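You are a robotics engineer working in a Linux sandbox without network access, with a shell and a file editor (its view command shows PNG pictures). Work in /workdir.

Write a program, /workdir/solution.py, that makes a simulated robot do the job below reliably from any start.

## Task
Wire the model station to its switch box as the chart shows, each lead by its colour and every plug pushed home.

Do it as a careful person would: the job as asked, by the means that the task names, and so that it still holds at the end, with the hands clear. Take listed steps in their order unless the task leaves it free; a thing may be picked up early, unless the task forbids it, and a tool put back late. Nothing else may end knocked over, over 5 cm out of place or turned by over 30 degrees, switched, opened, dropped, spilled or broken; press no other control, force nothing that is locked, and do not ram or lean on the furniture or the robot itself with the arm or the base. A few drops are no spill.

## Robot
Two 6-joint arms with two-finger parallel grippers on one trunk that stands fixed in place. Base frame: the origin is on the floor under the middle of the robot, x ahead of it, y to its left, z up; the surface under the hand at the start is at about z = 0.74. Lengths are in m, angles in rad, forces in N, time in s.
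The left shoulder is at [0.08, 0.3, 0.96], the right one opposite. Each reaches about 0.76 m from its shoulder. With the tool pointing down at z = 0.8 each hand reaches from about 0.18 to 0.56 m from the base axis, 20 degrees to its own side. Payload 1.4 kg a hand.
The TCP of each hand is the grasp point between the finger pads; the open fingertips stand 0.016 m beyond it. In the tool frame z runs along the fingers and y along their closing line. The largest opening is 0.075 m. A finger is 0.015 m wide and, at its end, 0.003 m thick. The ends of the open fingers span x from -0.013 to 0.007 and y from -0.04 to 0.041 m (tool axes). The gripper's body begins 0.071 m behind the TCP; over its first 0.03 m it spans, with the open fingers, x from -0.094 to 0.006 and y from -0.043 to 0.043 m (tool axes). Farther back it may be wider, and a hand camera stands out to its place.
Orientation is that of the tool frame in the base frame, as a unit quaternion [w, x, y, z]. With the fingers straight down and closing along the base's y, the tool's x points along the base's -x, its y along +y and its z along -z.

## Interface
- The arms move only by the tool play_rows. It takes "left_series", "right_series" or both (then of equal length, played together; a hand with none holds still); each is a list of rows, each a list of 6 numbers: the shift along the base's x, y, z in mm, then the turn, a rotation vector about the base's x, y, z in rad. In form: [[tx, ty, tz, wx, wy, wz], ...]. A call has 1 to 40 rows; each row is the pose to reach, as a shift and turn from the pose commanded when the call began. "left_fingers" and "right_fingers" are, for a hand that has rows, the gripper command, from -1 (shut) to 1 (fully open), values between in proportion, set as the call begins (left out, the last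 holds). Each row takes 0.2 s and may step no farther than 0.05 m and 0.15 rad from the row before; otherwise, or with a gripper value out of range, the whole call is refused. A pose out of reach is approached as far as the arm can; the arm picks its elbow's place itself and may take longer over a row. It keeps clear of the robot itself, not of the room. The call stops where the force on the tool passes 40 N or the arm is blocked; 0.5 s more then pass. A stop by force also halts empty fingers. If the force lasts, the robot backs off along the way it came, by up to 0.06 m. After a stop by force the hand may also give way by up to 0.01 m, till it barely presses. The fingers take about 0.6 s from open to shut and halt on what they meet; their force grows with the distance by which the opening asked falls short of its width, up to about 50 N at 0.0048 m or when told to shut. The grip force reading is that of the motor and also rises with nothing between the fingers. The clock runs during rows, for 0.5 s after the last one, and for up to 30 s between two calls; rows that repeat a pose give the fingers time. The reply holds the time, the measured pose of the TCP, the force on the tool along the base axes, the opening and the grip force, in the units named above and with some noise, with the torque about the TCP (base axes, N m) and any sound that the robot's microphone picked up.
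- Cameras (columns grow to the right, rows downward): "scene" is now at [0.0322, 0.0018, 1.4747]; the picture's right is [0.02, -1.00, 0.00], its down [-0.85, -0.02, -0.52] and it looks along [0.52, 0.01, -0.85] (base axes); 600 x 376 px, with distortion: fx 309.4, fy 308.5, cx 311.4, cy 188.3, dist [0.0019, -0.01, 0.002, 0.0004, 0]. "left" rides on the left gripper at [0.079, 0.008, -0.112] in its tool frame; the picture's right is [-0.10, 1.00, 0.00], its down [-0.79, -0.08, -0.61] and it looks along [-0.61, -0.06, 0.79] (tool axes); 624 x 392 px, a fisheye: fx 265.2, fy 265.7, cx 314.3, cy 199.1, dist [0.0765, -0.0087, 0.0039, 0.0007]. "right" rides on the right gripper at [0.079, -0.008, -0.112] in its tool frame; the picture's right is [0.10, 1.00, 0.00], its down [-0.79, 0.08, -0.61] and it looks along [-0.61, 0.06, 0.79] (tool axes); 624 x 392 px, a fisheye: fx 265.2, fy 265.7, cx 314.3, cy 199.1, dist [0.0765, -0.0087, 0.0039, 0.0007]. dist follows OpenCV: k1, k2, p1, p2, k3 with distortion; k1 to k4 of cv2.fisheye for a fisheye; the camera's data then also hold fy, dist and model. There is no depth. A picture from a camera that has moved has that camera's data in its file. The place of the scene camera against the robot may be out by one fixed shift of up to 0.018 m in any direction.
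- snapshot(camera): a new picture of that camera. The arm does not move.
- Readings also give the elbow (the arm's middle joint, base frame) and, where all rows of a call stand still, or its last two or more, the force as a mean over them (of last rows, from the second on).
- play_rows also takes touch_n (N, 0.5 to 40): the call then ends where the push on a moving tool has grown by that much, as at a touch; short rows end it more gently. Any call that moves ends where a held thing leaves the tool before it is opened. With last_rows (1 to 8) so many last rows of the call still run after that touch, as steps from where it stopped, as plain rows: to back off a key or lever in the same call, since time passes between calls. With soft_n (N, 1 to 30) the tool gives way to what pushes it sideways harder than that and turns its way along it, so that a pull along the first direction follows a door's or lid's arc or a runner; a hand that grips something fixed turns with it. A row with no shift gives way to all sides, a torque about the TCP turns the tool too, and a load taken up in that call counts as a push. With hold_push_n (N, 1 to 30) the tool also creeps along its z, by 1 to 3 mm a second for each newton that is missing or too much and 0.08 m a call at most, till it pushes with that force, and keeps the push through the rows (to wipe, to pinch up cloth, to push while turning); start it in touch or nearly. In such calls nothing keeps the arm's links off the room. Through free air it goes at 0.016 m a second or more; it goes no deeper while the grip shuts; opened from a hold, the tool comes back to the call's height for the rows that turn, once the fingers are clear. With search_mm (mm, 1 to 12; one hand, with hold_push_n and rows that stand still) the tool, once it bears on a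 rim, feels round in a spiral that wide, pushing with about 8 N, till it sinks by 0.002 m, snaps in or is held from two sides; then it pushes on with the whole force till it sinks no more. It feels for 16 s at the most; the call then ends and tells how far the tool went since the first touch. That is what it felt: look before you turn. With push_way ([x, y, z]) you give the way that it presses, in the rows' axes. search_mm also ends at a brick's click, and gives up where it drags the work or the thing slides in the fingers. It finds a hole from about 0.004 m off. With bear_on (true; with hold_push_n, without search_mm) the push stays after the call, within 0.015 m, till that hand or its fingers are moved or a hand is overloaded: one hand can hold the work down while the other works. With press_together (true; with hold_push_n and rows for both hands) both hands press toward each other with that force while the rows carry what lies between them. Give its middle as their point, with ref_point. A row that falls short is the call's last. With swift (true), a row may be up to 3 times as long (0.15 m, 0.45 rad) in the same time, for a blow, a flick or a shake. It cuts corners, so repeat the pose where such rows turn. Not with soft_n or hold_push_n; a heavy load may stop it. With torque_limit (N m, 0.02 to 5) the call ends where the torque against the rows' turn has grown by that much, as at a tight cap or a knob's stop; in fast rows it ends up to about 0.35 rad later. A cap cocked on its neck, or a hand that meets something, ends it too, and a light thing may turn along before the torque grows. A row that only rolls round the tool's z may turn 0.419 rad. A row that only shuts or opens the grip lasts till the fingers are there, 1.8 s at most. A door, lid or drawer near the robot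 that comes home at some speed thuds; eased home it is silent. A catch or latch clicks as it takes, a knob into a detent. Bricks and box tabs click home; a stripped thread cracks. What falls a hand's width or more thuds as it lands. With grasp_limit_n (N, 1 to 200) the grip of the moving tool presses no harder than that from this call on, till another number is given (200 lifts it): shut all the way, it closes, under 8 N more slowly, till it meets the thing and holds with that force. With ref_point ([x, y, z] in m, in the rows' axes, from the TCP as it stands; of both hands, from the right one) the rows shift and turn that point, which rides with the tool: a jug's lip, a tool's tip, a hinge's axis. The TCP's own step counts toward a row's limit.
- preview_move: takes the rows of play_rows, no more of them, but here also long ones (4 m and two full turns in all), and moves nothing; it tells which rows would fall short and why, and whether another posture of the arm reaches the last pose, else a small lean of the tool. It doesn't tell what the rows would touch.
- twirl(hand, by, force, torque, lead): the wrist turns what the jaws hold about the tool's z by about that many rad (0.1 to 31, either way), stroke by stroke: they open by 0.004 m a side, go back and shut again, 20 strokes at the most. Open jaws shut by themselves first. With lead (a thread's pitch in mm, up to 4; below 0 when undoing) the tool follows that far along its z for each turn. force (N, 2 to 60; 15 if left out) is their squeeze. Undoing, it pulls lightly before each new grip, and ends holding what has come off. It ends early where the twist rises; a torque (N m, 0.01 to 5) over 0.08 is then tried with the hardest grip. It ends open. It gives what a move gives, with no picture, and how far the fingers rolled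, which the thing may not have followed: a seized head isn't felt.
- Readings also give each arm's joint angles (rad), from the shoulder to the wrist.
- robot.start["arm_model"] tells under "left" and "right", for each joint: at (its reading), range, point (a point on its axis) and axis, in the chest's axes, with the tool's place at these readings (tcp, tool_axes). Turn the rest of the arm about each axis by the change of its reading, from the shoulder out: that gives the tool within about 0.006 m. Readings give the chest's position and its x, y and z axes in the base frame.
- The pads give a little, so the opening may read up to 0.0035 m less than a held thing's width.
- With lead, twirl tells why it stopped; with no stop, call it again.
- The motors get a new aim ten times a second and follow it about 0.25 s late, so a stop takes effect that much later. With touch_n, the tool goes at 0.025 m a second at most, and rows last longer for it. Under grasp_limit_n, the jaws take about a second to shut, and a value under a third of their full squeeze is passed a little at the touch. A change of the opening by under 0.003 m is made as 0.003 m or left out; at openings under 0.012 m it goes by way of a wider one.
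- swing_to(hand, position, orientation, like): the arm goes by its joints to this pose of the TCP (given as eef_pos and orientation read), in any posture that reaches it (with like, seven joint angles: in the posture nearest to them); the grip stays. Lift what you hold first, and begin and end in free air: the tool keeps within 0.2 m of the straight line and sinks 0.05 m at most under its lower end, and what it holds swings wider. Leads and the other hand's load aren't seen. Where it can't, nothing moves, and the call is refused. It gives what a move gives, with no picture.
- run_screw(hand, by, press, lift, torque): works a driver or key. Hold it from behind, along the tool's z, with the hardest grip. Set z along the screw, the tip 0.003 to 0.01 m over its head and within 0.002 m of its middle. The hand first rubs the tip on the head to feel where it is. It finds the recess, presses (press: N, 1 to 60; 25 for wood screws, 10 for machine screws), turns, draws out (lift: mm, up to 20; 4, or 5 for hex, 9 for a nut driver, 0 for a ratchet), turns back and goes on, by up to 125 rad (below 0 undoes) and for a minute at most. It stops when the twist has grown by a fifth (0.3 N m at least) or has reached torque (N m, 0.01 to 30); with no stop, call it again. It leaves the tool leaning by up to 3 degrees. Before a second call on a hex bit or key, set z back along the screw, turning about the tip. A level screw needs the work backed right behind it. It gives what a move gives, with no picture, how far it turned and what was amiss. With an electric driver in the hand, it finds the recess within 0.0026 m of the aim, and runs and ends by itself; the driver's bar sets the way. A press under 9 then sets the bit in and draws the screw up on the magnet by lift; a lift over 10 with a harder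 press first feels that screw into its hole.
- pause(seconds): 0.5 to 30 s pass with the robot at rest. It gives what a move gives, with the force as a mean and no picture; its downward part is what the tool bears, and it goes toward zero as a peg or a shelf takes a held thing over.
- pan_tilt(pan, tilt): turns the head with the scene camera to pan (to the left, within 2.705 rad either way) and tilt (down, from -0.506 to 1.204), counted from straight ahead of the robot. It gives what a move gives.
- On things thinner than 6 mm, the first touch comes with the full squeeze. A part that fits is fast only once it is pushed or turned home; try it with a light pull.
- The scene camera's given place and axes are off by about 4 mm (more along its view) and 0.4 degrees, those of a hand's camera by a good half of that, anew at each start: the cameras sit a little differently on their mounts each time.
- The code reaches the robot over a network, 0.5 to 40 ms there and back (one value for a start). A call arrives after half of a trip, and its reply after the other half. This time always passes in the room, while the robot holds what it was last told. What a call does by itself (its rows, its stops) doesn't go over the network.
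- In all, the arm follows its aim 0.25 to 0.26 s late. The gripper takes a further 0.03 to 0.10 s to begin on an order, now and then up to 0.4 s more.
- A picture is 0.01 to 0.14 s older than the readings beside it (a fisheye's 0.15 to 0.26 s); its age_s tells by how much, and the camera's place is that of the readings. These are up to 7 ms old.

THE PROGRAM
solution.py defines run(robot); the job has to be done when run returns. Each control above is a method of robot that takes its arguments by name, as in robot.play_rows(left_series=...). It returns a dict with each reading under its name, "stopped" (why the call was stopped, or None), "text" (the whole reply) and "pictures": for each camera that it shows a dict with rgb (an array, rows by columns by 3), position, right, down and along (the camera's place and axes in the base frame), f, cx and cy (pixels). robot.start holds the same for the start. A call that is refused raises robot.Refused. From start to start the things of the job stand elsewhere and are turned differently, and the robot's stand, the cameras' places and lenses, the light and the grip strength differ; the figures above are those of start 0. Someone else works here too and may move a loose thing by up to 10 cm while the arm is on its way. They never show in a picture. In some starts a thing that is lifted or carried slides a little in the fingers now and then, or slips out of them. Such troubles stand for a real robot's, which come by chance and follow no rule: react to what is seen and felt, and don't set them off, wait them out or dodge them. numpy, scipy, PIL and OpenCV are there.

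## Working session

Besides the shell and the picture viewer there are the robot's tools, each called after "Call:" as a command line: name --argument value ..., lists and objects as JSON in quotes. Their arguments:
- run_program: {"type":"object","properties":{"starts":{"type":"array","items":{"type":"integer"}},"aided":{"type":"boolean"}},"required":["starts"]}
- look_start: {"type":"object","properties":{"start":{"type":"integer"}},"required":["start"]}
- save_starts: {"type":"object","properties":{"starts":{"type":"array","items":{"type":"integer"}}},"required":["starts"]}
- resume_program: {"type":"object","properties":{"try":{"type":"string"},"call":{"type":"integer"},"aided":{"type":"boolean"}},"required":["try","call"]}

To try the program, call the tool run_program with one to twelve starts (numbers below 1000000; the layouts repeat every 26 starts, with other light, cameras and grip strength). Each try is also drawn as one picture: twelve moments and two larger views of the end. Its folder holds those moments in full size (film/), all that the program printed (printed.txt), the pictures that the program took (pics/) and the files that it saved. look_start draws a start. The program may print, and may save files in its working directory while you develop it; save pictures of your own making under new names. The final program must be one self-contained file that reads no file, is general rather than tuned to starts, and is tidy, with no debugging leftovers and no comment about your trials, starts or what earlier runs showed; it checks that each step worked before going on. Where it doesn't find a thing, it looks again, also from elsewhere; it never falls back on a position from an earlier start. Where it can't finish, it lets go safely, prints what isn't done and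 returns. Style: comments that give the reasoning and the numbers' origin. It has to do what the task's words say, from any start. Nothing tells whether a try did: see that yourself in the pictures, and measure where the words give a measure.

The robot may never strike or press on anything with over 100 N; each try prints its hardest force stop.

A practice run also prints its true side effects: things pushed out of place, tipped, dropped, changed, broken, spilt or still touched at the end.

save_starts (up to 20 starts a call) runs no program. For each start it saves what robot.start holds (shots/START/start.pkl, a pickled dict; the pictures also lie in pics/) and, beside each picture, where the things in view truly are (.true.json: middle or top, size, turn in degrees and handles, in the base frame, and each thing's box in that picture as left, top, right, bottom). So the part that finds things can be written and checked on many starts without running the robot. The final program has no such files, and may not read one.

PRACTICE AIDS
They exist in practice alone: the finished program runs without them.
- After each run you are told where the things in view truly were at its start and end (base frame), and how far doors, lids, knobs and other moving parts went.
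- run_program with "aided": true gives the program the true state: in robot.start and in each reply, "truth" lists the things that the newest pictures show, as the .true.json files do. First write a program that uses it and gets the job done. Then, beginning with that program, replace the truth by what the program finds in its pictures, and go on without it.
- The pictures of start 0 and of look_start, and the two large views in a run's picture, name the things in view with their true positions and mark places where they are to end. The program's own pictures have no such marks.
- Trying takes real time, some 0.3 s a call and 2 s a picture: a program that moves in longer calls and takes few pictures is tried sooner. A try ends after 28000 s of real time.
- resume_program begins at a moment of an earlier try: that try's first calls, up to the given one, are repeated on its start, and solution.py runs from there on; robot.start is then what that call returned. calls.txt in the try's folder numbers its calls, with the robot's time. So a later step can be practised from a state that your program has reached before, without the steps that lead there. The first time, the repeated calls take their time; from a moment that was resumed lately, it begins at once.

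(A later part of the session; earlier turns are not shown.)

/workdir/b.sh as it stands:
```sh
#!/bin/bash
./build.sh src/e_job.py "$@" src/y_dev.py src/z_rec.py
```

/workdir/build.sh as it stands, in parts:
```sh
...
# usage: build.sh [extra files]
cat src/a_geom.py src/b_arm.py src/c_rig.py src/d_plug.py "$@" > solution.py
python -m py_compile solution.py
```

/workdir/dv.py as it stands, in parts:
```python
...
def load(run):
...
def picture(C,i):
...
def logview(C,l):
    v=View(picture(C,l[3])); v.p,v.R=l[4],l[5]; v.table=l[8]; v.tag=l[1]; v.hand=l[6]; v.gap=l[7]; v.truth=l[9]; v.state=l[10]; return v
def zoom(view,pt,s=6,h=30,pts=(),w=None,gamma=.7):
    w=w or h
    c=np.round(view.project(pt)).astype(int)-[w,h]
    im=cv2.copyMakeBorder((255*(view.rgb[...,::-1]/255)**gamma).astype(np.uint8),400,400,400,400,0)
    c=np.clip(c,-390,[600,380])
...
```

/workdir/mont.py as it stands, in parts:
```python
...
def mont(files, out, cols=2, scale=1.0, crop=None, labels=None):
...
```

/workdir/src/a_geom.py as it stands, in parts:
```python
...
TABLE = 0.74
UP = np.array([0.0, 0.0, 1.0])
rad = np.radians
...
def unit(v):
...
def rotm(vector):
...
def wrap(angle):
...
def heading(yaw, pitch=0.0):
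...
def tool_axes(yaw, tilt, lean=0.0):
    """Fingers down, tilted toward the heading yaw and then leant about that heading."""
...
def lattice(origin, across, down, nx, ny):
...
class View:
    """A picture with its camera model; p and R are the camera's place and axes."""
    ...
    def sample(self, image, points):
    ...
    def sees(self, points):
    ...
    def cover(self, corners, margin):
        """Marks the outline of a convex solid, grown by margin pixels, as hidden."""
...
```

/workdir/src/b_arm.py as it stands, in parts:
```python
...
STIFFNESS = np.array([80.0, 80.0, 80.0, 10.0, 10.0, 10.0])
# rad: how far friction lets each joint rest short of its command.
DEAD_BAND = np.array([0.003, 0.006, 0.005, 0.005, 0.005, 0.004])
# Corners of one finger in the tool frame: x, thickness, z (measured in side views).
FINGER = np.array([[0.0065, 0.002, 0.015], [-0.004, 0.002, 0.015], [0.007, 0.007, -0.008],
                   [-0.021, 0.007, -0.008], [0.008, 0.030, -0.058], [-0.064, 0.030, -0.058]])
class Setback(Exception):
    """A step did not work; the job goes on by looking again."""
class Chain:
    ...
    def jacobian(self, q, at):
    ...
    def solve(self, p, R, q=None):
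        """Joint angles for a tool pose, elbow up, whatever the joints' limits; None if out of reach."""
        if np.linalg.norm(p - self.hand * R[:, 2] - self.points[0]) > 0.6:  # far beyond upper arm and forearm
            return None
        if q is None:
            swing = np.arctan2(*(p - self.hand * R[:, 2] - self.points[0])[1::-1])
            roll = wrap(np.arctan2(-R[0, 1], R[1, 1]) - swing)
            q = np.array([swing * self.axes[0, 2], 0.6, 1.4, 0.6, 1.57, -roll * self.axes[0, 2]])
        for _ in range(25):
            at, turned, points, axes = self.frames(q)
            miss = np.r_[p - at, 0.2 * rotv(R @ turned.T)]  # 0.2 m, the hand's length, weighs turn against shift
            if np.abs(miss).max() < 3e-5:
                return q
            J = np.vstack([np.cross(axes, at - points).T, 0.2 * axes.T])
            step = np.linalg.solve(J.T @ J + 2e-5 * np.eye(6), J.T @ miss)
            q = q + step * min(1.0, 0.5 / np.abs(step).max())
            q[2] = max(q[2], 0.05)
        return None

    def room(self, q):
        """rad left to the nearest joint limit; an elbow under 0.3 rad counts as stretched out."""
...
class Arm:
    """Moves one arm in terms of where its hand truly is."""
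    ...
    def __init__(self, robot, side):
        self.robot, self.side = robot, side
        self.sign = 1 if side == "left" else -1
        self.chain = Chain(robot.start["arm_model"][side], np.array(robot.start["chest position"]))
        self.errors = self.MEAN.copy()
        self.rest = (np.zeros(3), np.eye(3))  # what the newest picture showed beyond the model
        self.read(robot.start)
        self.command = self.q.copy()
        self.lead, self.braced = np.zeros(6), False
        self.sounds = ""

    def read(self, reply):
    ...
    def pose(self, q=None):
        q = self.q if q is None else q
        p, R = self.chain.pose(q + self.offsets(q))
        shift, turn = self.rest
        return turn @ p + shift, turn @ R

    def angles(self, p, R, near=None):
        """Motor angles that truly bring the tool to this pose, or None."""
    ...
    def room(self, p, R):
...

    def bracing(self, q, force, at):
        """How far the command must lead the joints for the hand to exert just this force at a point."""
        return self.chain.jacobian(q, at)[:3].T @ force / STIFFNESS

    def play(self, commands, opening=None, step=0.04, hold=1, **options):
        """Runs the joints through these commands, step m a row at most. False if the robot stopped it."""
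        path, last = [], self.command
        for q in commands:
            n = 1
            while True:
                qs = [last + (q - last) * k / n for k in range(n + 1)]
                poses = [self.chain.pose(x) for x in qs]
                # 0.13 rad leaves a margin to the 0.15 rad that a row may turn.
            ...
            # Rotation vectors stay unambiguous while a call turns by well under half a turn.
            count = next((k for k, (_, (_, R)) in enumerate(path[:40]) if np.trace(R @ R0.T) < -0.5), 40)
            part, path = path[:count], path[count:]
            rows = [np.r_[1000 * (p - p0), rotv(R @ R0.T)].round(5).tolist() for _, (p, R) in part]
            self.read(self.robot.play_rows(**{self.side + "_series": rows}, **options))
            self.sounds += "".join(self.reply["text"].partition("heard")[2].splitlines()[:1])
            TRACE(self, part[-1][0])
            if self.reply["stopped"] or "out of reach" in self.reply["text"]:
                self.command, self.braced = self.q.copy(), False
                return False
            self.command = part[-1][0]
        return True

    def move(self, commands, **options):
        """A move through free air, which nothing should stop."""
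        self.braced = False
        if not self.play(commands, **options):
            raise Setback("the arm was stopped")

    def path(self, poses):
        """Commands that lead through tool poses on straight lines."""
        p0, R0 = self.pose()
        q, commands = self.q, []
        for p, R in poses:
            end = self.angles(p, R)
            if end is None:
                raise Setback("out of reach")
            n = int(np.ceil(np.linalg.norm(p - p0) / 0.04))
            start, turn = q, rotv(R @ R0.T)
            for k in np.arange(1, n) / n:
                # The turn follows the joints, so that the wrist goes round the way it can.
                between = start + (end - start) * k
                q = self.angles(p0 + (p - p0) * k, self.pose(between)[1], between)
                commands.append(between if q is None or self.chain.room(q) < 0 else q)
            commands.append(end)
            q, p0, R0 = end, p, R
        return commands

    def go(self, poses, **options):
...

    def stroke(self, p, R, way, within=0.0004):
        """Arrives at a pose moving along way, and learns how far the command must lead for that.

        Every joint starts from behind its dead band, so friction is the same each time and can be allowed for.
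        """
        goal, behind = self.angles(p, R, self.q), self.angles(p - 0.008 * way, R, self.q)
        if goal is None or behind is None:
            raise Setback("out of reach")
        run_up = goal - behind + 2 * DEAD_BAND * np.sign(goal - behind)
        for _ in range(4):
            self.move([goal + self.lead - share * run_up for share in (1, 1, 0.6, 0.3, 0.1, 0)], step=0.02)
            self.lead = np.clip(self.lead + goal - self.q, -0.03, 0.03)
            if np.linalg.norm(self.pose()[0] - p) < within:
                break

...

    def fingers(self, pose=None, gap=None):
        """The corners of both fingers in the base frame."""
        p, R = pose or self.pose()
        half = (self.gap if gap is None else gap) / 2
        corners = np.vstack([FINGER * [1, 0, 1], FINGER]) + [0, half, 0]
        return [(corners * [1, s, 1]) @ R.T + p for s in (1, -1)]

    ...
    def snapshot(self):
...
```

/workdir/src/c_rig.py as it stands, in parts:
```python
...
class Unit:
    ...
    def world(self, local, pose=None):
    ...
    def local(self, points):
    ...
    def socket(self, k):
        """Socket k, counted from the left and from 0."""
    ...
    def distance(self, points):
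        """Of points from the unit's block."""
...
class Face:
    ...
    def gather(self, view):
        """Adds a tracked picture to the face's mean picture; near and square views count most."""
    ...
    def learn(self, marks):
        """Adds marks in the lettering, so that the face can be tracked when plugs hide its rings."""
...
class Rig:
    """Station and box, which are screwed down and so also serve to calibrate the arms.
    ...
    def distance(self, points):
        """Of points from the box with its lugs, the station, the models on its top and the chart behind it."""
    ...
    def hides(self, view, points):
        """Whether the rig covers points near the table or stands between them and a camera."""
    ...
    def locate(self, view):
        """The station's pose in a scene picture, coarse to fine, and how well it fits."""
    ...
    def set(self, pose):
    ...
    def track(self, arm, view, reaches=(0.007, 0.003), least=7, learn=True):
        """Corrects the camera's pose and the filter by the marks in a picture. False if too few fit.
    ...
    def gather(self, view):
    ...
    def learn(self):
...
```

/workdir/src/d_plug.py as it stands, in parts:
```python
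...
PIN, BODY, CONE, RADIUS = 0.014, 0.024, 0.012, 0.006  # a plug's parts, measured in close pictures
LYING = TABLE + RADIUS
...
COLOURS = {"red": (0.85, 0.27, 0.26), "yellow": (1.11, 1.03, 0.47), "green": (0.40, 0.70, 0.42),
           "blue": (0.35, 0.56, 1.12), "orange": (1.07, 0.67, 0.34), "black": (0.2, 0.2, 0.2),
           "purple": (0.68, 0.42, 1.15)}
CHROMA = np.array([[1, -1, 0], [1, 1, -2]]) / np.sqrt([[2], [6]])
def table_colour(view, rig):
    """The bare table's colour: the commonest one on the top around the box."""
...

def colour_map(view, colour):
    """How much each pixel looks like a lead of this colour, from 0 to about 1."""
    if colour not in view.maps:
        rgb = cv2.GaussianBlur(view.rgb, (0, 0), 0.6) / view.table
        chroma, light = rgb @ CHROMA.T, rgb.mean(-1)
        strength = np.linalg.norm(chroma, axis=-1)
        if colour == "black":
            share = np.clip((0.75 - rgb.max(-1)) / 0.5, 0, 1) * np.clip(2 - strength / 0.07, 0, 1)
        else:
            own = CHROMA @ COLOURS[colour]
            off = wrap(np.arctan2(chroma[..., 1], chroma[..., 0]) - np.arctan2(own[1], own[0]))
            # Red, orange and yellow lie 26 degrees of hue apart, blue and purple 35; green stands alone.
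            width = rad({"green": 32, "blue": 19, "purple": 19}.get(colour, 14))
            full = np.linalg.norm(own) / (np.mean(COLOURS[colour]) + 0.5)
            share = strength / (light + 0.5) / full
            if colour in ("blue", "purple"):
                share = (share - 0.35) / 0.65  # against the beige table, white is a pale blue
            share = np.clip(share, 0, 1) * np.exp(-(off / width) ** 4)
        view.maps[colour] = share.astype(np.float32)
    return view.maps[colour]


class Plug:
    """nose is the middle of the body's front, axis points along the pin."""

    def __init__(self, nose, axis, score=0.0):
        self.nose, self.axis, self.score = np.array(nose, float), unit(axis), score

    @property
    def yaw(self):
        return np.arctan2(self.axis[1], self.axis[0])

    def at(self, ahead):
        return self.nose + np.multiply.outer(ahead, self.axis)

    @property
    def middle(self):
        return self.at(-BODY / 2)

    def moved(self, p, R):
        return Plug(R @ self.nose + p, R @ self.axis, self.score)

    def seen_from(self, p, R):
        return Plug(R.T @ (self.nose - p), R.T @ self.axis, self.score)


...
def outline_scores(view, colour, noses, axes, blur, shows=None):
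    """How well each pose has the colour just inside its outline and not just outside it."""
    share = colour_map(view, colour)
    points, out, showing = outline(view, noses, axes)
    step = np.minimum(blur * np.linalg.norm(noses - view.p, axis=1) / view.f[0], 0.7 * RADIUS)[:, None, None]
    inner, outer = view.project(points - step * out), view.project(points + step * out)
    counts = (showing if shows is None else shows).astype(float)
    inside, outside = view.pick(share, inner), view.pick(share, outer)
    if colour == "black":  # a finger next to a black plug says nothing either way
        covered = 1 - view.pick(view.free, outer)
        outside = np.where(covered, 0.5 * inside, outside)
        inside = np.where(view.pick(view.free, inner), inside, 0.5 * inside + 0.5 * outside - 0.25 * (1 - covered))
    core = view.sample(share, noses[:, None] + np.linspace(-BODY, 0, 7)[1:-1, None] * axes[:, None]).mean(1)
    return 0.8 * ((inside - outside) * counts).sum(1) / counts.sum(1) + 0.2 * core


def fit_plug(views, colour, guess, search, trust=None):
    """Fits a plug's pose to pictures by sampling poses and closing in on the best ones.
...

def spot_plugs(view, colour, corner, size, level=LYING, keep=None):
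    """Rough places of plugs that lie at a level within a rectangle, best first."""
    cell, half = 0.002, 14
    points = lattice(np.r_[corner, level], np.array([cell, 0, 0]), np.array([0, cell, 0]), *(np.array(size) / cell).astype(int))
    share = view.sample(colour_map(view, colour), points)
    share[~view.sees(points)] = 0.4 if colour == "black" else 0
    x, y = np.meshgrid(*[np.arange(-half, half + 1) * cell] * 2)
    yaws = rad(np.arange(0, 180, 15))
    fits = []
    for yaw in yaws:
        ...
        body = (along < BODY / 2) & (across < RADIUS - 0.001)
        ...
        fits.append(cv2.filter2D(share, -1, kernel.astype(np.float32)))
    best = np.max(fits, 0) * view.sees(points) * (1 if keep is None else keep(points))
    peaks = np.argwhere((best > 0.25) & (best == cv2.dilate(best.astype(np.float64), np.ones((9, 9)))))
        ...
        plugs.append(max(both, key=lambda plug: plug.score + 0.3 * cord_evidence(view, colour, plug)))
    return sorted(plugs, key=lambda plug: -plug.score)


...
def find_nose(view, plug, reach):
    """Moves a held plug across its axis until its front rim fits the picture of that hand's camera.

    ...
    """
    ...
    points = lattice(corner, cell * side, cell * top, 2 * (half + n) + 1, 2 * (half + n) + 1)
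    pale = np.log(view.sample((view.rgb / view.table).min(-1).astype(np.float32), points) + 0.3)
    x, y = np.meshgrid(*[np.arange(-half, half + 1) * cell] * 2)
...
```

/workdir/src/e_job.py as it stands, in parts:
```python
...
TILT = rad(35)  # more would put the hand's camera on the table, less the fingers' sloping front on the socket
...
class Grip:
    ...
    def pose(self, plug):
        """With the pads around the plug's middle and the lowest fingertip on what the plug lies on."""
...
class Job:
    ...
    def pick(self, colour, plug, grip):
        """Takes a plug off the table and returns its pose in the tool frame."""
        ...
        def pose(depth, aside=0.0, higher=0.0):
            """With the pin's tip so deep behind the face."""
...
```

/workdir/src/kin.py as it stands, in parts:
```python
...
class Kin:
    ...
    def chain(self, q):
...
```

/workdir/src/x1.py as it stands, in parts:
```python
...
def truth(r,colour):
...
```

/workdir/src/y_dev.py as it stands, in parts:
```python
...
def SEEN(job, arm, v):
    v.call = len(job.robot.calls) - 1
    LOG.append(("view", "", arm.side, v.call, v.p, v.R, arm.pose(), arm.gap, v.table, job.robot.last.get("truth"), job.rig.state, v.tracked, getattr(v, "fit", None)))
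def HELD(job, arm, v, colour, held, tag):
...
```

```bash
cd /workdir; cat > t27.py <<'EOF'
from dv import *
st,C,L=load('012')
for i in range(291,298):
    if C[i][0]=='play_rows':
        print(i,[l for l in C[i][2]['text'].split('\n') if 'reach' in l or 'stop' in l])
M={l[4]:l for l in L if l[0]=='move'}
for i in range(290,296): print(M[i][2],M[i][3])
class F: start=st
a=Arm(F,'left'); print(a.chain.low,a.chain.high,a.chain.points, a.chain.tcp)
print(C[79][2]['text'])
print(json.load(open('shots/4/pics/000_scene.true.json'))[:3] if True else '')
EOF
python t27.py 2>&1 | cut -c1-400; ls shots/4 shots/4/pics; cat devlib.py | head -40
```

```text
291 []
292 []
293 []
294 []
295 []
296 []
297 []
[0.8219 1.3322 0.4817 0.6024 1.9113 0.8531] [0.852  1.3239 0.5168 0.6522 1.8524 0.8525]
[0.797  1.3686 0.3987 0.5941 1.9459 0.8475] [0.8476 1.3602 0.4342 0.7103 1.8478 0.8427]
[0.7769 1.3828 0.3567 0.5685 1.9835 0.8459] [0.8463 1.4122 0.318  0.7877 1.8518 0.8463]
[0.758  1.3866 0.3358 0.5326 2.022  0.8453] [0.844  1.4068 0.3295 0.777  1.8519 0.8432]
[0.7375 1.4146 0.2664 0.5209 2.0592 0.8434] [0.8414 1.4115 0.3181 0.783  1.8503 0.841 ]
[0.7375 1.4146 0.2664 0.5209 2.0592 0.8434] [0.8341 1.3902 0.3654 0.7083 1.8879 0.8459]
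[-2.5831 -1.5359  0.0349 -1.5359  0.0349 -2.0595] [3.0194 2.0595 3.0543 1.5359 3.1067 2.0595] [[0.0601 0.3001 0.919 ]
 [0.077  0.3108 0.9599]
 [0.0977 0.324  1.2228]
 [0.3065 0.4568 1.2716]
 [0.3407 0.4787 1.1982]
 [0.3076 0.458  1.1623]] [0.2646 0.4599 1.031 ]
time_s: 152.0
left_eef_pos: [0.4048, 0.1288, 0.7674]
left_orientation: [0.286, 0.013, 0.958, 0.016]
left_force: [-11.2, -1.2, 1.9]
left_mean force: [-12.81, 0.77, 1.22]
left_ft_torque: [0.01, 0.03, 0.03]
left_finger_gap: 0.0108
left_grip_force: 57.7
left_joint angles: [0.546, 0.499, 0.0, 2.204, -0.061, 1.881, 0.44]
left_elbow: [0.185, 0.224, 1.192]
right_eef_pos: [0.2615, -0.4435, 0.9992]
right_orientation: [-0.011, 0.009, 1.0, 0.021]
right_force: [-1.4, -0.2, -1.2]
right_mean force: [-1.39, 1.08, -1.28]
right_ft_torque: [-0.01, -0.04, -0.06]
right_finger_gap: 0.0752
right_grip_force: 0.1
right_joint angles: [-0.546, 0.086, 0.0, 1.663, 1.433, 1.546, -0.529]
right_elbow: [0.0972, -0.3221, 1.223]
left joints allow a turn about the tool's z of: [2.618, -1.571]
chest position: [-0.0001, 0.0001, 0.9599]
chest axes: [[1.0, 0.0, 0.0003], [0.0, 1.0, 0.0], [-0.0003, 0.0, 1.0]]
head pan, tilt: [0.0, 1.0]
heard: snap
Traceback (most recent call last):
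  File "/workdir/t27.py", line 11, in <module>
    print(json.load(open('shots/4/pics/000_scene.true.json'))[:3] if True else '')
          ~~~~~~~~~~~~~~~~~~~~~~~~~~~~~~~~~~~~~~~~~~~~~~~~~~~^^^^
KeyError: slice(None, 3, None)
shots/4:
pics
start.pkl

shots/4/pics:
000_left.json
000_left.png
000_left.true.json
000_right.json
000_right.png
000_right.true.json
000_scene.json
000_scene.png
000_scene.true.json
def draw_plug(im,view,plug,col=(255,255,255),s=1,off=(0,0)):
    pts,out,sh=outline(view,plug.nose[None],plug.axis[None])
    for uv in view.project(pts[0][sh[0]]): cv2.circle(im,tuple(np.round((uv-off+.5)*s-.5).astype(int)),1,col,-1)
    uv=view.project(plug.at(PIN)); cv2.circle(im,tuple(np.round((uv-off+.5)*s-.5).astype(int)),2,(255,0,255),-1)
def crop_plug(view,plug,s=4,h=40,extra=()):
    c=np.round(view.project(plug.middle)).astype(int)-h
    im=cv2.copyMakeBorder((255*(view.rgb[...,::-1]/255)**.75).astype(np.uint8),400,400,400,400,0)
    c=np.clip(c,-390,[600,380])
    im=cv2.resize(im[c[1]+400:c[1]+400+2*h,c[0]+400:c[0]+400+2*h],None,fx=s,fy=s,interpolation=cv2.INTER_CUBIC)
    draw_plug(im,view,plug,s=s,off=c)
    for e in extra: cv2.circle(im,tuple(np.round((view.project(e)-c+.5)*s-.5).astype(int)),2,(0,255,255),-1)
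    return im[::-1,::-1].copy() if view.fisheye else im
```

```bash
cd /workdir; cat > t28.py <<'EOF'
from dv import *
exec(open('src/e_job.py').read())
for s in range(26):
    st=pickle.load(open(f'shots/{s}/start.pkl','rb'))
    class F: start=st
    job=Job(F); pose,score=job.rig.locate(View(st['pictures']['scene'])); job.rig.set(pose)
    out=[]
    for end in (0,1):
      for k in range(7):
        t=Plug(job.units[end].socket(k),heading(pose[2])); w=''
        for a in job.arms:
            R=tool_axes(t.yaw,TILT); q=a.angles(t.nose-R@np.array([-0.008,0,0.019]),R)
            ok=q is not None and a.chain.room(q+a.bracing(q,24*t.axis,t.nose))>0.03
            w+=('%d'%min(9,q[2]*10) if ok else '-')
        out.append(w)
    print(s,pose.round(3),round(score,2),' '.join(out[:7]),'|',' '.join(out[7:]))
EOF
python t28.py
```

```text
0 [0.524 0.017 0.   ] 0.67 99 99 99 99 99 99 99 | 9- 9- 98 99 99 -9 -9
1 [ 0.53  -0.005  0.   ] 0.93 99 99 99 99 99 99 99 | 9- 9- 99 99 89 -9 -9
2 [0.534 0.103 0.   ] 0.92 9- 9- 99 99 99 99 99 | 9- 9- 9- 9- 99 99 69
3 [ 0.486 -0.058 -0.01 ] 0.88 99 99 99 99 99 99 79 | 95 99 99 99 79 -9 -9
4 [ 0.54   0.002 -0.01 ] 0.93 99 99 99 99 99 99 99 | 9- 9- 97 99 89 -9 -9
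5 [0.486 0.046 0.   ] 0.8 98 99 99 99 99 99 99 | 9- 9- 98 99 99 99 -9
6 [ 0.472 -0.062  0.   ] 0.73 99 99 99 99 99 99 79 | 97 99 99 99 79 -9 -9
7 [ 0.522 -0.007  0.01 ] 0.66 99 99 99 99 99 99 99 | 9- 9- 99 99 99 -9 -9
8 [ 0.434 -0.06   0.   ] 0.89 99 99 99 99 99 99 99 | 99 99 99 99 99 -9 -9
9 [0.468 0.014 0.   ] 0.92 99 99 99 99 99 99 99 | 9- 96 99 99 99 99 -9
10 [ 0.514  0.101 -0.01 ] 0.92 9- 9- 99 99 99 99 99 | 9- 9- 9- 96 99 99 89
11 [0.544 0.    0.   ] 0.92 99 99 99 99 99 99 99 | 9- 9- 97 99 79 -9 -9
12 [0.48  0.048 0.   ] 0.51 98 99 99 99 99 99 99 | 9- 9- 98 99 99 99 49
13 [0.534 0.098 0.   ] 0.87 9- 9- 99 99 99 99 99 | 9- 9- 9- 9- 99 99 69
14 [ 0.48  -0.094  0.   ] 0.87 99 99 99 99 99 89 -9 | 99 99 99 99 -9 -9 -9
15 [ 0.474 -0.043 -0.01 ] 0.93 99 99 99 99 99 99 99 | 9- 99 99 99 99 -9 -9
16 [0.428 0.055 0.   ] 0.88 99 99 99 99 99 99 99 | 9- 9- 99 99 99 99 99
17 [ 0.528 -0.05  -0.01 ] 0.81 99 99 99 99 99 99 59 | 9- 98 99 99 -9 -9 -9
18 [ 0.476 -0.142  0.   ] 0.92 99 99 99 99 79 -9 -9 | 99 99 99 49 -9 -9 -9
19 [ 0.426 -0.065  0.   ] 0.9 99 99 99 99 99 99 99 | 99 99 99 99 99 -9 -9
20 [ 0.532 -0.05   0.   ] 0.86 99 99 99 99 99 99 49 | 9- 97 99 99 -9 -9 -9
21 [0.578 0.096 0.   ] 0.92 9- 9- 96 99 99 99 99 | 9- 9- 9- 9- 96 79 -9
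22 [0.548 0.005 0.   ] 0.92 99 99 99 99 99 99 99 | 9- 9- 97 99 89 -9 -9
23 [0.534 0.    0.   ] 0.93 99 99 99 99 99 99 99 | 9- 9- 98 99 89 -9 -9
24 [0.518 0.005 0.   ] 0.93 99 99 99 99 99 99 99 | 9- 9- 99 99 99 -9 -9
25 [ 0.486 -0.043 -0.01 ] 0.9 99 99 99 99 99 99 99 | 9- 99 99 99 89 -9 -9
```

```bash
cd /workdir; cat > t29.py <<'EOF'
from dv import *
ims=[]
for s in range(26):
    st=pickle.load(open(f'shots/{s}/start.pkl','rb'))
    v=View(st['pictures']['scene'])
    pts=lattice(np.array([0.74,0.55,TABLE]),np.array([0,-0.0027,0]),np.array([-0.0027,0,0]),400,215)
    ims.append(v.sample(v.rgb,pts)[...,::-1].astype(np.uint8))
mont(ims[:24],'v/a.png',4,1,labels=list(range(26)))
EOF
python t29.py
```

```text
(no output)
```

View /workdir/v/a.png

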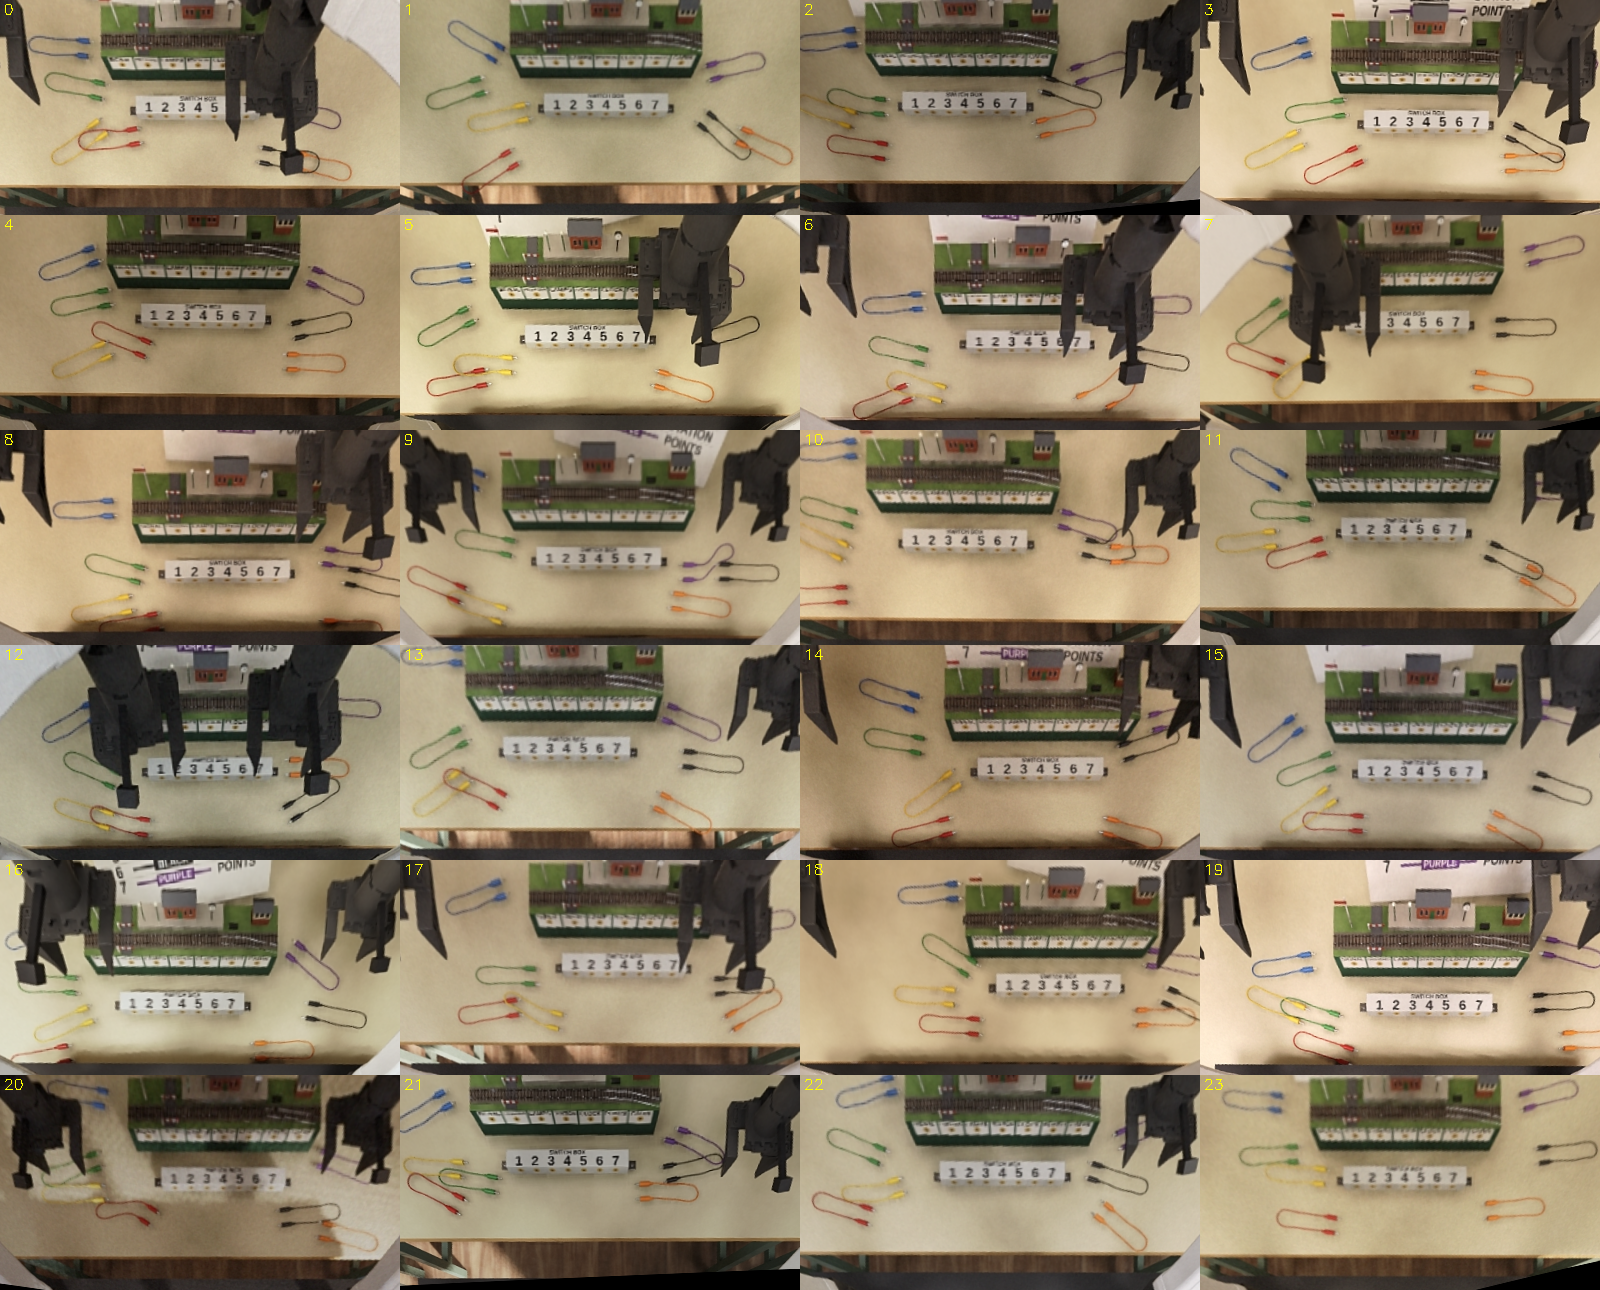

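```bash
cd /workdir; python - <<'EOF'
import re
s=open('src/d_plug.py').read()
old=s[s.index('def colour_map'):s.index('class Plug')]
new='''def even_out(view, table):
    """Gives a picture its colours as shares of the table's, with shadows and the lens's falloff taken out."""
    rgb = cv2.GaussianBlur(view.rgb, (0, 0), 0.6) / table
    light = rgb.mean(-1, keepdims=True)
    # A shadow darkens all channels nearly alike, and by less than 60 %.
    bare = (np.linalg.norm(rgb @ CHROMA.T, axis=-1) < 0.09 * light[..., 0]) & (light[..., 0] > 0.4) & (view.free > 0)
    weight = cv2.erode(bare.astype(np.float32), np.ones((3, 3)))[..., None]
    total, weights = (cv2.GaussianBlur(x, (0, 0), 9).reshape(x.shape) for x in (rgb * weight, weight))
    view.shares = (rgb * (weights + 0.02) / (total + 0.02)).astype(np.float32)
    view.dark = np.clip((0.75 - view.shares.max(-1)) / 0.5, 0, 1)
    # Even a yellow cord differs from the table by 0.25 in chroma, the grain by under 0.08.
    coloured = (np.linalg.norm(view.shares @ CHROMA.T, axis=-1) - 0.1) / 0.1
    view.clutter = np.clip(np.maximum(coloured, 4 * view.dark - 0.8), 0, 1).astype(np.float32)


def colour_map(view, colour):
    """How much each pixel looks like a lead of this colour, from 0 to about 1."""
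    if colour not in view.maps:
        chroma, light = view.shares @ CHROMA.T, view.shares.mean(-1)
        strength = np.linalg.norm(chroma, axis=-1)
        if colour == "black":
            share = view.dark * np.clip(2 - strength / 0.07, 0, 1)
        else:
            own = CHROMA @ COLOURS[colour]
            off = wrap(np.arctan2(chroma[..., 1], chroma[..., 0]) - np.arctan2(own[1], own[0]))
            # Red, orange and yellow lie 26 degrees of hue apart, blue and purple 35; green stands alone.
            width = rad({"green": 32, "blue": 19, "purple": 19}.get(colour, 14))
            full = np.linalg.norm(own) / (np.mean(COLOURS[colour]) + 0.5)
            share = strength / (light + 0.5) / full
            if colour in ("blue", "purple"):
                share = (share - 0.35) / 0.65  # against the beige table, white is a pale blue
            share = np.clip(share, 0, 1) * np.exp(-(off / width) ** 4)
        view.maps[colour] = share.astype(np.float32)
    return view.maps[colour]


'''
s=s.replace(old,new)
s=s.replace('''    if colour == "black":  # a finger next to a black plug says nothing either way
        covered''','''    if colour == "black":
        # The floor and the table's frame are dark too, and a finger next to a black plug says nothing either way.
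        outside = view.pick(view.dark, outer)
        covered''')
s=s.replace("(view.rgb / view.table).min(-1).astype(np.float32)","view.shares.min(-1)")
open('src/d_plug.py','w').write(s)
s=open('dv.py').read()
s=s.replace("v.state=l[10]; return v","""v.state=l[10]
    p,R=v.hand
    for sg in (1,-1): v.cover(((np.vstack([FINGER*[1,0,1],FINGER])+[0,v.gap/2,0])*[1,sg,1])@R.T+p,2)
    v.free[int(0.74*len(v.free)):]=0
    even_out(v,v.table); v.call=l[3]; return v""")
open('dv.py','w').write(s)
EOF
cat > t30.py <<'EOF'
from dv import *
st,C,L=load('012')
V=[l for l in L if l[0]=='view']
print([l[3] for l in V])
ims=[]
for i in (32,35,49,52,84,774):
    l=min(V,key=lambda l:abs(l[3]-i)); v=logview(C,l)
    ims+= [np.clip(v.shares[::-1,::-1,::-1]*170,0,255).astype(np.uint8)[90:], cv2.cvtColor((v.clutter*v.free*255).astype(np.uint8)[::-1,::-1],cv2.COLOR_GRAY2BGR)[90:]]
mont(ims,'v/a.png',2,0.85)
EOF
python t30.py
```

```text
[33, 35, 37, 39, 41, 43, 45, 48, 50, 52, 54, 57, 59, 64, 67, 69, 72, 75, 81, 85, 87, 89, 95, 98, 100, 106, 109, 164, 168, 170, 172, 176, 179, 181, 185, 188, 207, 211, 213, 215, 217, 219, 222, 224, 230, 233, 235, 241, 244, 260, 264, 267, 269, 273, 276, 278, 282, 285, 299, 301, 303, 305, 307, 309, 314, 317, 319, 323, 326, 394, 396, 398, 404, 407, 409, 414, 417, 430, 434, 436, 438, 442, 445, 447, 451, 454, 463, 467, 469, 471, 475, 478, 480, 484, 487, 524, 528, 530, 532, 534, 536, 538, 540, 542, 544, 546, 549, 551, 555, 558, 560, 564, 567, 577, 581, 583, 585, 589, 592, 594, 598, 601, 612, 616, 618, 623, 626, 628, 632, 635, 648, 652, 654, 656, 659, 662, 664, 670, 673, 685, 690, 692, 696, 699, 701, 705, 708, 721, 725, 727, 730, 732, 735, 737, 741, 743, 749, 752, 754, 759, 762, 768, 772, 774, 776, 778, 782, 785, 787, 793, 796, 851, 855, 857, 859, 861, 863, 865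, 867, 869, 871, 873, 875, 877, 879]
```

View /workdir/v/a.png

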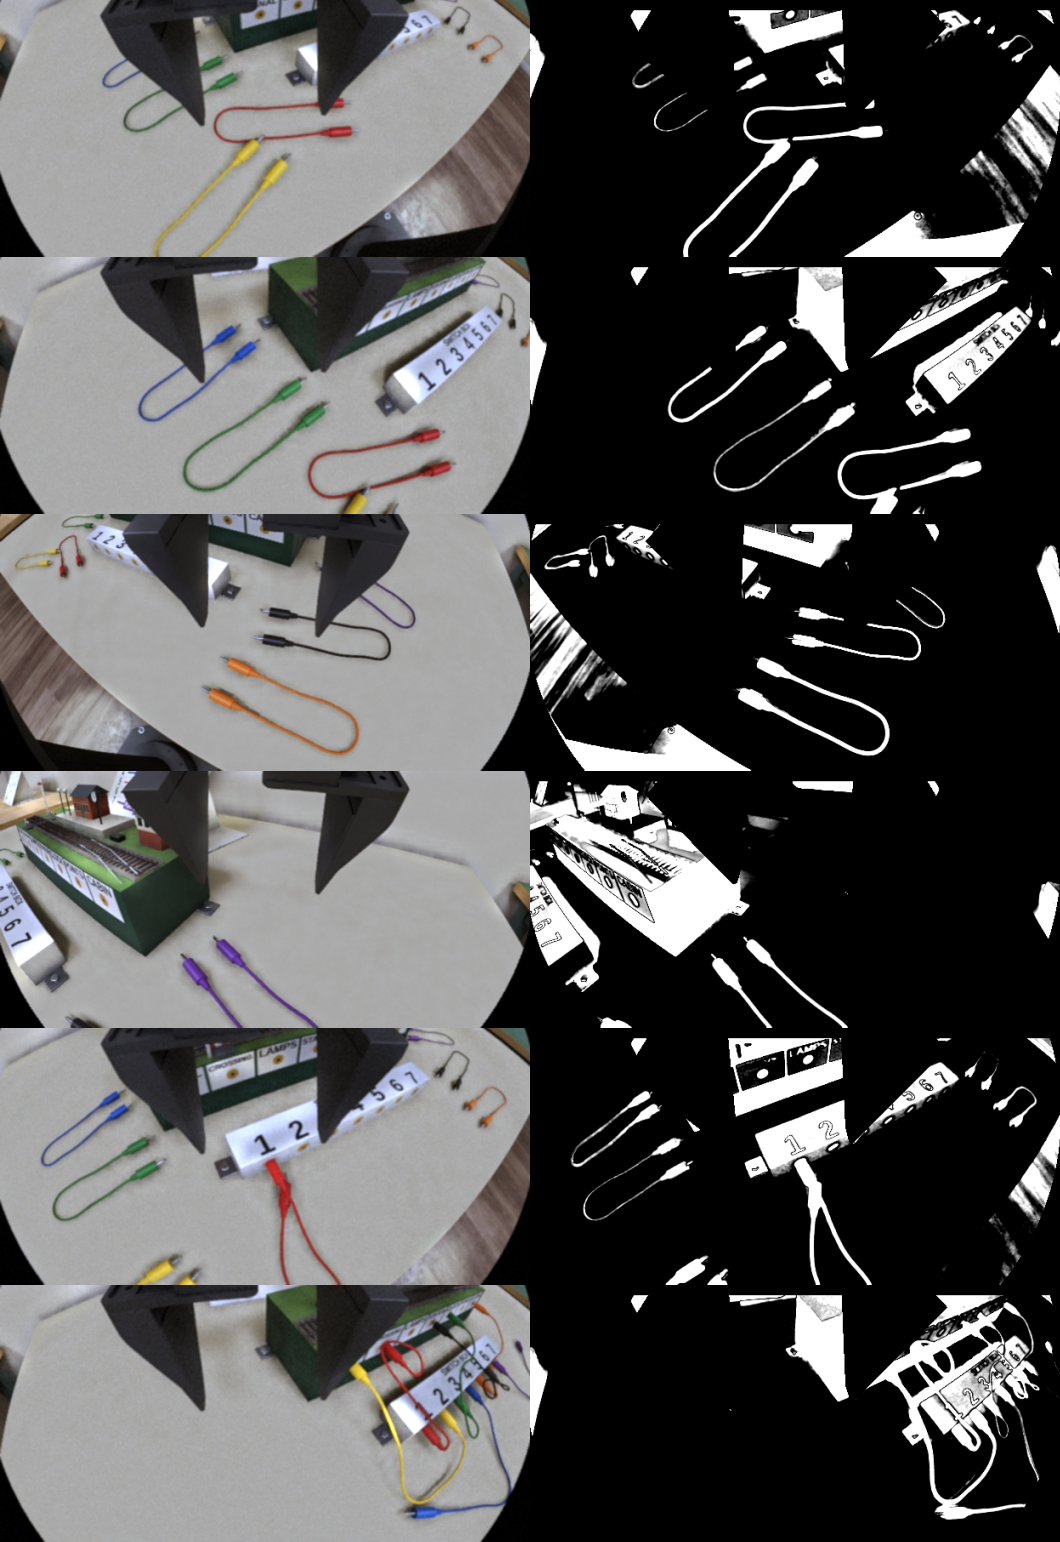

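```bash
cd /workdir; cp -r src src_v1; python - <<'EOF'
s=open('src/d_plug.py').read()
old=s[s.index('    # Even a yellow cord'):s.index('def colour_map')]
new='''    # Held against its neighbourhood's peak, a pale cord comes out as wide as a vivid one. Grain stays under 0.1.
    odd = np.hypot(np.linalg.norm(view.shares @ CHROMA.T, axis=-1), np.maximum(0.7 - view.shares.mean(-1), 0))
    view.clutter = np.clip((odd / np.maximum(cv2.dilate(odd, np.ones((5, 5))), 0.25) - 0.4) / 0.2, 0, 1).astype(np.float32)


'''
s=s.replace(old,new)
s=s.replace("self.nose, self.axis, self.score = np.array(nose, float), unit(axis), score\n",
"self.nose, self.axis, self.score = np.array(nose, float), unit(axis), score\n        self.crowding, self.seen, self.plans = {}, -1, {}\n")
open('src/d_plug.py','w').write(s)

s=open('src/b_arm.py').read()
s=s.replace('''# rad: how far friction lets each joint rest short of its command.
DEAD_BAND = np.array([0.003, 0.006, 0.005, 0.005, 0.005, 0.004])
''','''# rad per N m that the joints bend beyond their motors: what the readings move while a plug stands in its socket.
BENDING = np.array([0.0018, 0.0004, 0.0003, 0.004, 0.004, 0.0])
''')
s=s.replace('''        self.lead, self.braced = np.zeros(6), False
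''','''        self.lead = np.zeros(6)  # by which the command makes up for friction
        self.bend = np.zeros(6)  # of the joints under the present push
''')
s=s.replace("        q = self.q if q is None else q\n","        q = self.q - self.bend if q is None else q\n")
old=s[s.index('    def bracing'):s.index('    def play')]
new='''    def torques(self, q, force, at):
        """What the joints must give for the hand to exert just this force at a point."""
        return self.chain.jacobian(q, at)[:3].T @ force

'''
s=s.replace(old,new)
s=s.replace("self.command, self.braced = self.q.copy(), False","self.command, self.bend = self.q.copy(), np.zeros(6)")
old=s[s.index('    def move(self'):s.index('    def path(self')]
new='''    def move(self, commands, **options):
        """A move through free air, which nothing should stop or hold back."""
        self.bend = np.zeros(6)
        if not self.play(commands, **options):
            raise Setback("the arm was stopped")
        self.lead = np.clip(0.7 * (self.command - self.q), -0.02, 0.02)

    def lag(self):
        return np.linalg.norm(self.chain.pose(self.command)[0] - self.chain.pose(self.q)[0])

    def grip(self, opening):
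        self.play([self.command], opening=opening, hold=5)  # 1.2 s: the fingers may begin 0.5 s late

'''
s=s.replace(old,new)
old=s[s.index('    def stroke'):s.index('    def fingers')]
new='''    def near(self, p, R):
        q = self.angles(p, R, self.q)
        if q is None:
            raise Setback("out of reach")
        return q

    def step(self, p, R):
        """A small move. Friction stops the joints short, so the command learns to lead by most of what is missed."""
        goal, lead = self.near(p, R), self.lead
        self.move([goal + lead], step=0.012)
        self.lead = np.clip(lead + 0.7 * (goal - self.q), -0.02, 0.02)

    def settle(self, p, R, within=0.0008):
        for _ in range(5):
            self.step(p, R)
            if np.linalg.norm(self.pose()[0] - p) < within:
                break

    def press(self, p, R, force, at):
        """Builds up a force, acting at the tool's point at, in a pose that is already in touch.

        Commanding the tool deeper would fold the soft wrist; each joint is given just its own share instead.
        """
        q = self.near(p, R)
        torques = self.torques(q, force, p + R @ at)
        self.bend = BENDING * torques
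        return self.play([q + self.lead + torques / STIFFNESS + self.bend], step=0.008, hold=2)

'''
s=s.replace(old,new)
open('src/b_arm.py','w').write(s)
EOF
cat > src/e_job.py <<'EOF'


# ---------------------------------------------------------------- the job

# The chart: each lead's socket on the box and on the station, counted from the left and from 0.
WIRING = {"red": (0, 1), "yellow": (1, 0), "green": (2, 4), "blue": (3, 2), "orange": (4, 6), "black": (5, 3),
          "purple": (6, 5)}
TILT = rad(35)  # more would put the hand's camera on the table, less the fingers' sloping front on the socket
PAD = np.array([0.001, 0.0, 0.011])  # the middle of the pads at a lying plug's height, in the tool frame
CORD = 0.27  # m from a plug's tail to its twin's
# Where a plug can be held: place ahead of its nose, and radius there. Pin and cord serve to draw it out of a heap.
PARTS = {"body": (-BODY / 2, RADIUS), "pin": (0.009, 0.002), "cord": (-BODY - CONE - 0.005, 0.002)}
WIDE, NARROW = 0.008, 0.0045  # room to each side between the open fingers; a plug is placed to about 2 mm
RELAY = 6  # what it costs to lay a plug down and take it again; a fair grip costs under 1


class Grip:
    """How a hand takes a plug: its tilt, its lean, its heading against the plug's, and by which part."""

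    def __init__(self, arm, tilt, lean=0.0, skew=0.0, part="body", margin=WIDE):
        self.arm, self.tilt, self.lean, self.skew, self.part, self.margin = arm, tilt, lean, skew, part, margin
        self.reversed = abs(skew) > np.pi / 2
        # A skewed plug needs more room between the fingers.
        self.opening = 2 * (PARTS[part][1] + margin) + 0.02 * abs(np.sin(skew))

    def pose(self, plug):
        """With the pads around the part and the lowest fingertip on what the plug lies on."""
        R = tool_axes(plug.yaw + self.skew, self.tilt, self.lean)
        p = plug.at(PARTS[self.part][0]) - R @ PAD
        p[2] += plug.middle[2] - RADIUS - np.vstack(self.arm.fingers((p, R), self.opening))[:, 2].min()
        return p, R

    def held(self):
        """The plug in the tool frame, if it is taken by its body as meant."""
        axis = np.array([-np.cos(self.tilt), 0, np.sin(self.tilt)])
        return Plug(PAD + axis * BODY / 2, axis)


def crowding(view, plug, part, margin):
    """The cost of what lies where the fingers would land and sweep: about 12 for a cord right across."""
    along, radius = PARTS[part]
    across = np.linspace(radius + 0.003, radius + margin + 0.004, 6)
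    points = (plug.at(along + np.linspace(-0.009, 0.007, 9))[:, None]
              + np.r_[across, -across][:, None] * unit(np.cross(UP, plug.axis)))
    share = np.where(view.sees(points), view.sample(view.clutter, points), 0.05).mean()
    return float(np.clip(60 * (share - 0.015), 0, 12))


class Socket:
    """A held plug before its socket; places are those of the pin's tip: depth behind the face, aside, higher."""

    def __init__(self, arm, held, target, R):
        self.arm, self.held, self.target, self.R = arm, held, target, R
        side = unit(np.cross(UP, target.axis))
        self.axes = np.array([target.axis, side, UP])

    def pose(self, depth, aside=0.0, higher=0.0, nod=0.0):
        R = rotm(nod * self.axes[1]) @ self.R
        return self.target.nose + np.array([depth, aside, higher]) @ self.axes - R @ self.held.at(PIN), R

    def tip(self):
        return self.axes @ (self.held.moved(*self.arm.pose()).at(PIN) - self.target.nose)

    def press(self, force, *place):
        if not self.arm.press(*self.pose(*place), force * self.target.axis, self.held.at(PIN)):
            raise Setback("the arm was stopped")
        if np.abs(self.tip() - place[:3]).max() > 0.012:
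            self.arm.step(*self.pose(-0.01, *place[1:3]))
            raise Setback("the plug does not meet the face where it should")


class Job:
    def __init__(self, robot):
        self.robot = robot
        self.arms = [Arm(robot, "left"), Arm(robot, "right")]
        self.rig = Rig(self.arms)
        self.units = (self.rig.box, self.rig.station)
        self.seated = set()  # of (colour, 0 for the box or 1 for the station)
        self.loose = {colour: [] for colour in WIRING}  # where free plugs were last seen
        self.lost_at = {}  # where to begin looking for a plug that is not in that list
        self.failures = []  # of (place, part) where a grip came to nothing
        self.handled = 0  # counts the times that leads were moved, after which what was seen is stale
        self.tints, self.parked = {}, set()
        self.ground = lattice(np.array([0.1, -0.75, TABLE]), np.array([0.003, 0, 0]), np.array([0, 0.003, 0]), 250, 500)
        self.litter = np.full(self.ground.shape[:2], 0.5, np.float32)  # 0 is bare table, 1 anything else

    def home(self, colour, end):
        """The plug as it sits when it is pushed home."""
        return Plug(self.units[end].socket(WIRING[colour][end]), heading(self.units[end].pose[2]))

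    def open_ends(self, colour):
        return [end for end in (0, 1) if (colour, end) not in self.seated]

    def anchor(self, colour):
        """Where the cord is held by a plug that is already home, or None."""
        return next((self.home(colour, end).at(-BODY - CONE) for end in (0, 1) if (colour, end) in self.seated), None)

    # ------------------------------------------------------------ moving

    def clearance(self, arm, p, R, gap=0.028):
        """How near the hand comes to anything but the table under its fingertips."""
        fingers = np.vstack(arm.fingers((p, R), gap))
        fingers = np.vstack([fingers, (fingers + np.roll(fingers, 2, 0)) / 2])
        body = np.array([[x, y, z] for x in (-0.094, 0.006) for y in (-0.043, 0, 0.043) for z in (-0.071, -0.11)])
        camera = np.array([[0.079, 0.008 * arm.sign, -0.112], [0.04, 0, -0.12]])
        points = np.vstack([fingers, np.vstack([body, camera]) @ R.T + p])
        radius = np.r_[np.zeros(len(points) - 2), 0.027, 0.027]
        gaps = [self.rig.distance(points) - radius, (points[:, 2] - TABLE - radius)[len(fingers):]]
        for place in self.seated:
            line = self.home(*place).at(-np.linspace(0, BODY + CONE, 5))
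            gaps.append(np.linalg.norm(points[:, None] - line, axis=-1).min(1) - radius - RADIUS)
        return min(gap.min() for gap in gaps)

    def park(self, arm):
        """Out to its own side, where it hides nothing and leaves the other arm room."""
        if arm not in self.parked:
            self.travel(arm, np.array([0.27, 0.45 * arm.sign, 1.0]), tool_axes(0, 0))
            self.parked.add(arm)

    def route(self, arm, p, R, over, via):
        """Up, across at the lowest height that clears the rig, and down."""
        arm.rest = (np.zeros(3), np.eye(3))
        p0, R0 = arm.pose()
        goal = arm.angles(p, R)
        if goal is None:
            raise Setback("out of reach")
        stops = via + [p]
        for height in TABLE + np.arange(over, 0.28, 0.03):
            poses = [(np.r_[at[:2], max(at[2], height)], arm.pose(arm.q + (goal - arm.q) * k / (len(stops) - 1))[1])
                     for k, at in enumerate(stops)]
            poses = [(p0 + 0.02 * UP, R0)] * bool(p0[2] < height - 0.03) + poses
            commands = arm.path([pose for pose in poses if arm.room(*pose) > 0] + [(p, R)])
            # Only the way across is checked: both ends were chosen with the clearance that they can have.
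            if all(self.clearance(arm, *pose) > 0.015 for pose in map(arm.pose, commands)
                   if min(np.linalg.norm((pose[0] - end)[:2]) for end in (p0, p)) > 0.015):
                break
        return commands

    def travel(self, arm, p, R, **options):
        other = self.arms[arm is self.arms[0]]
        if arm in self.parked and other not in self.parked:
            self.park(other)
        self.parked.discard(arm)
        arm.move(self.route(arm, p, R, 0.09, [arm.pose()[0]]), hold=2, **options)

    def carry(self, grip, colour, p, R, over):
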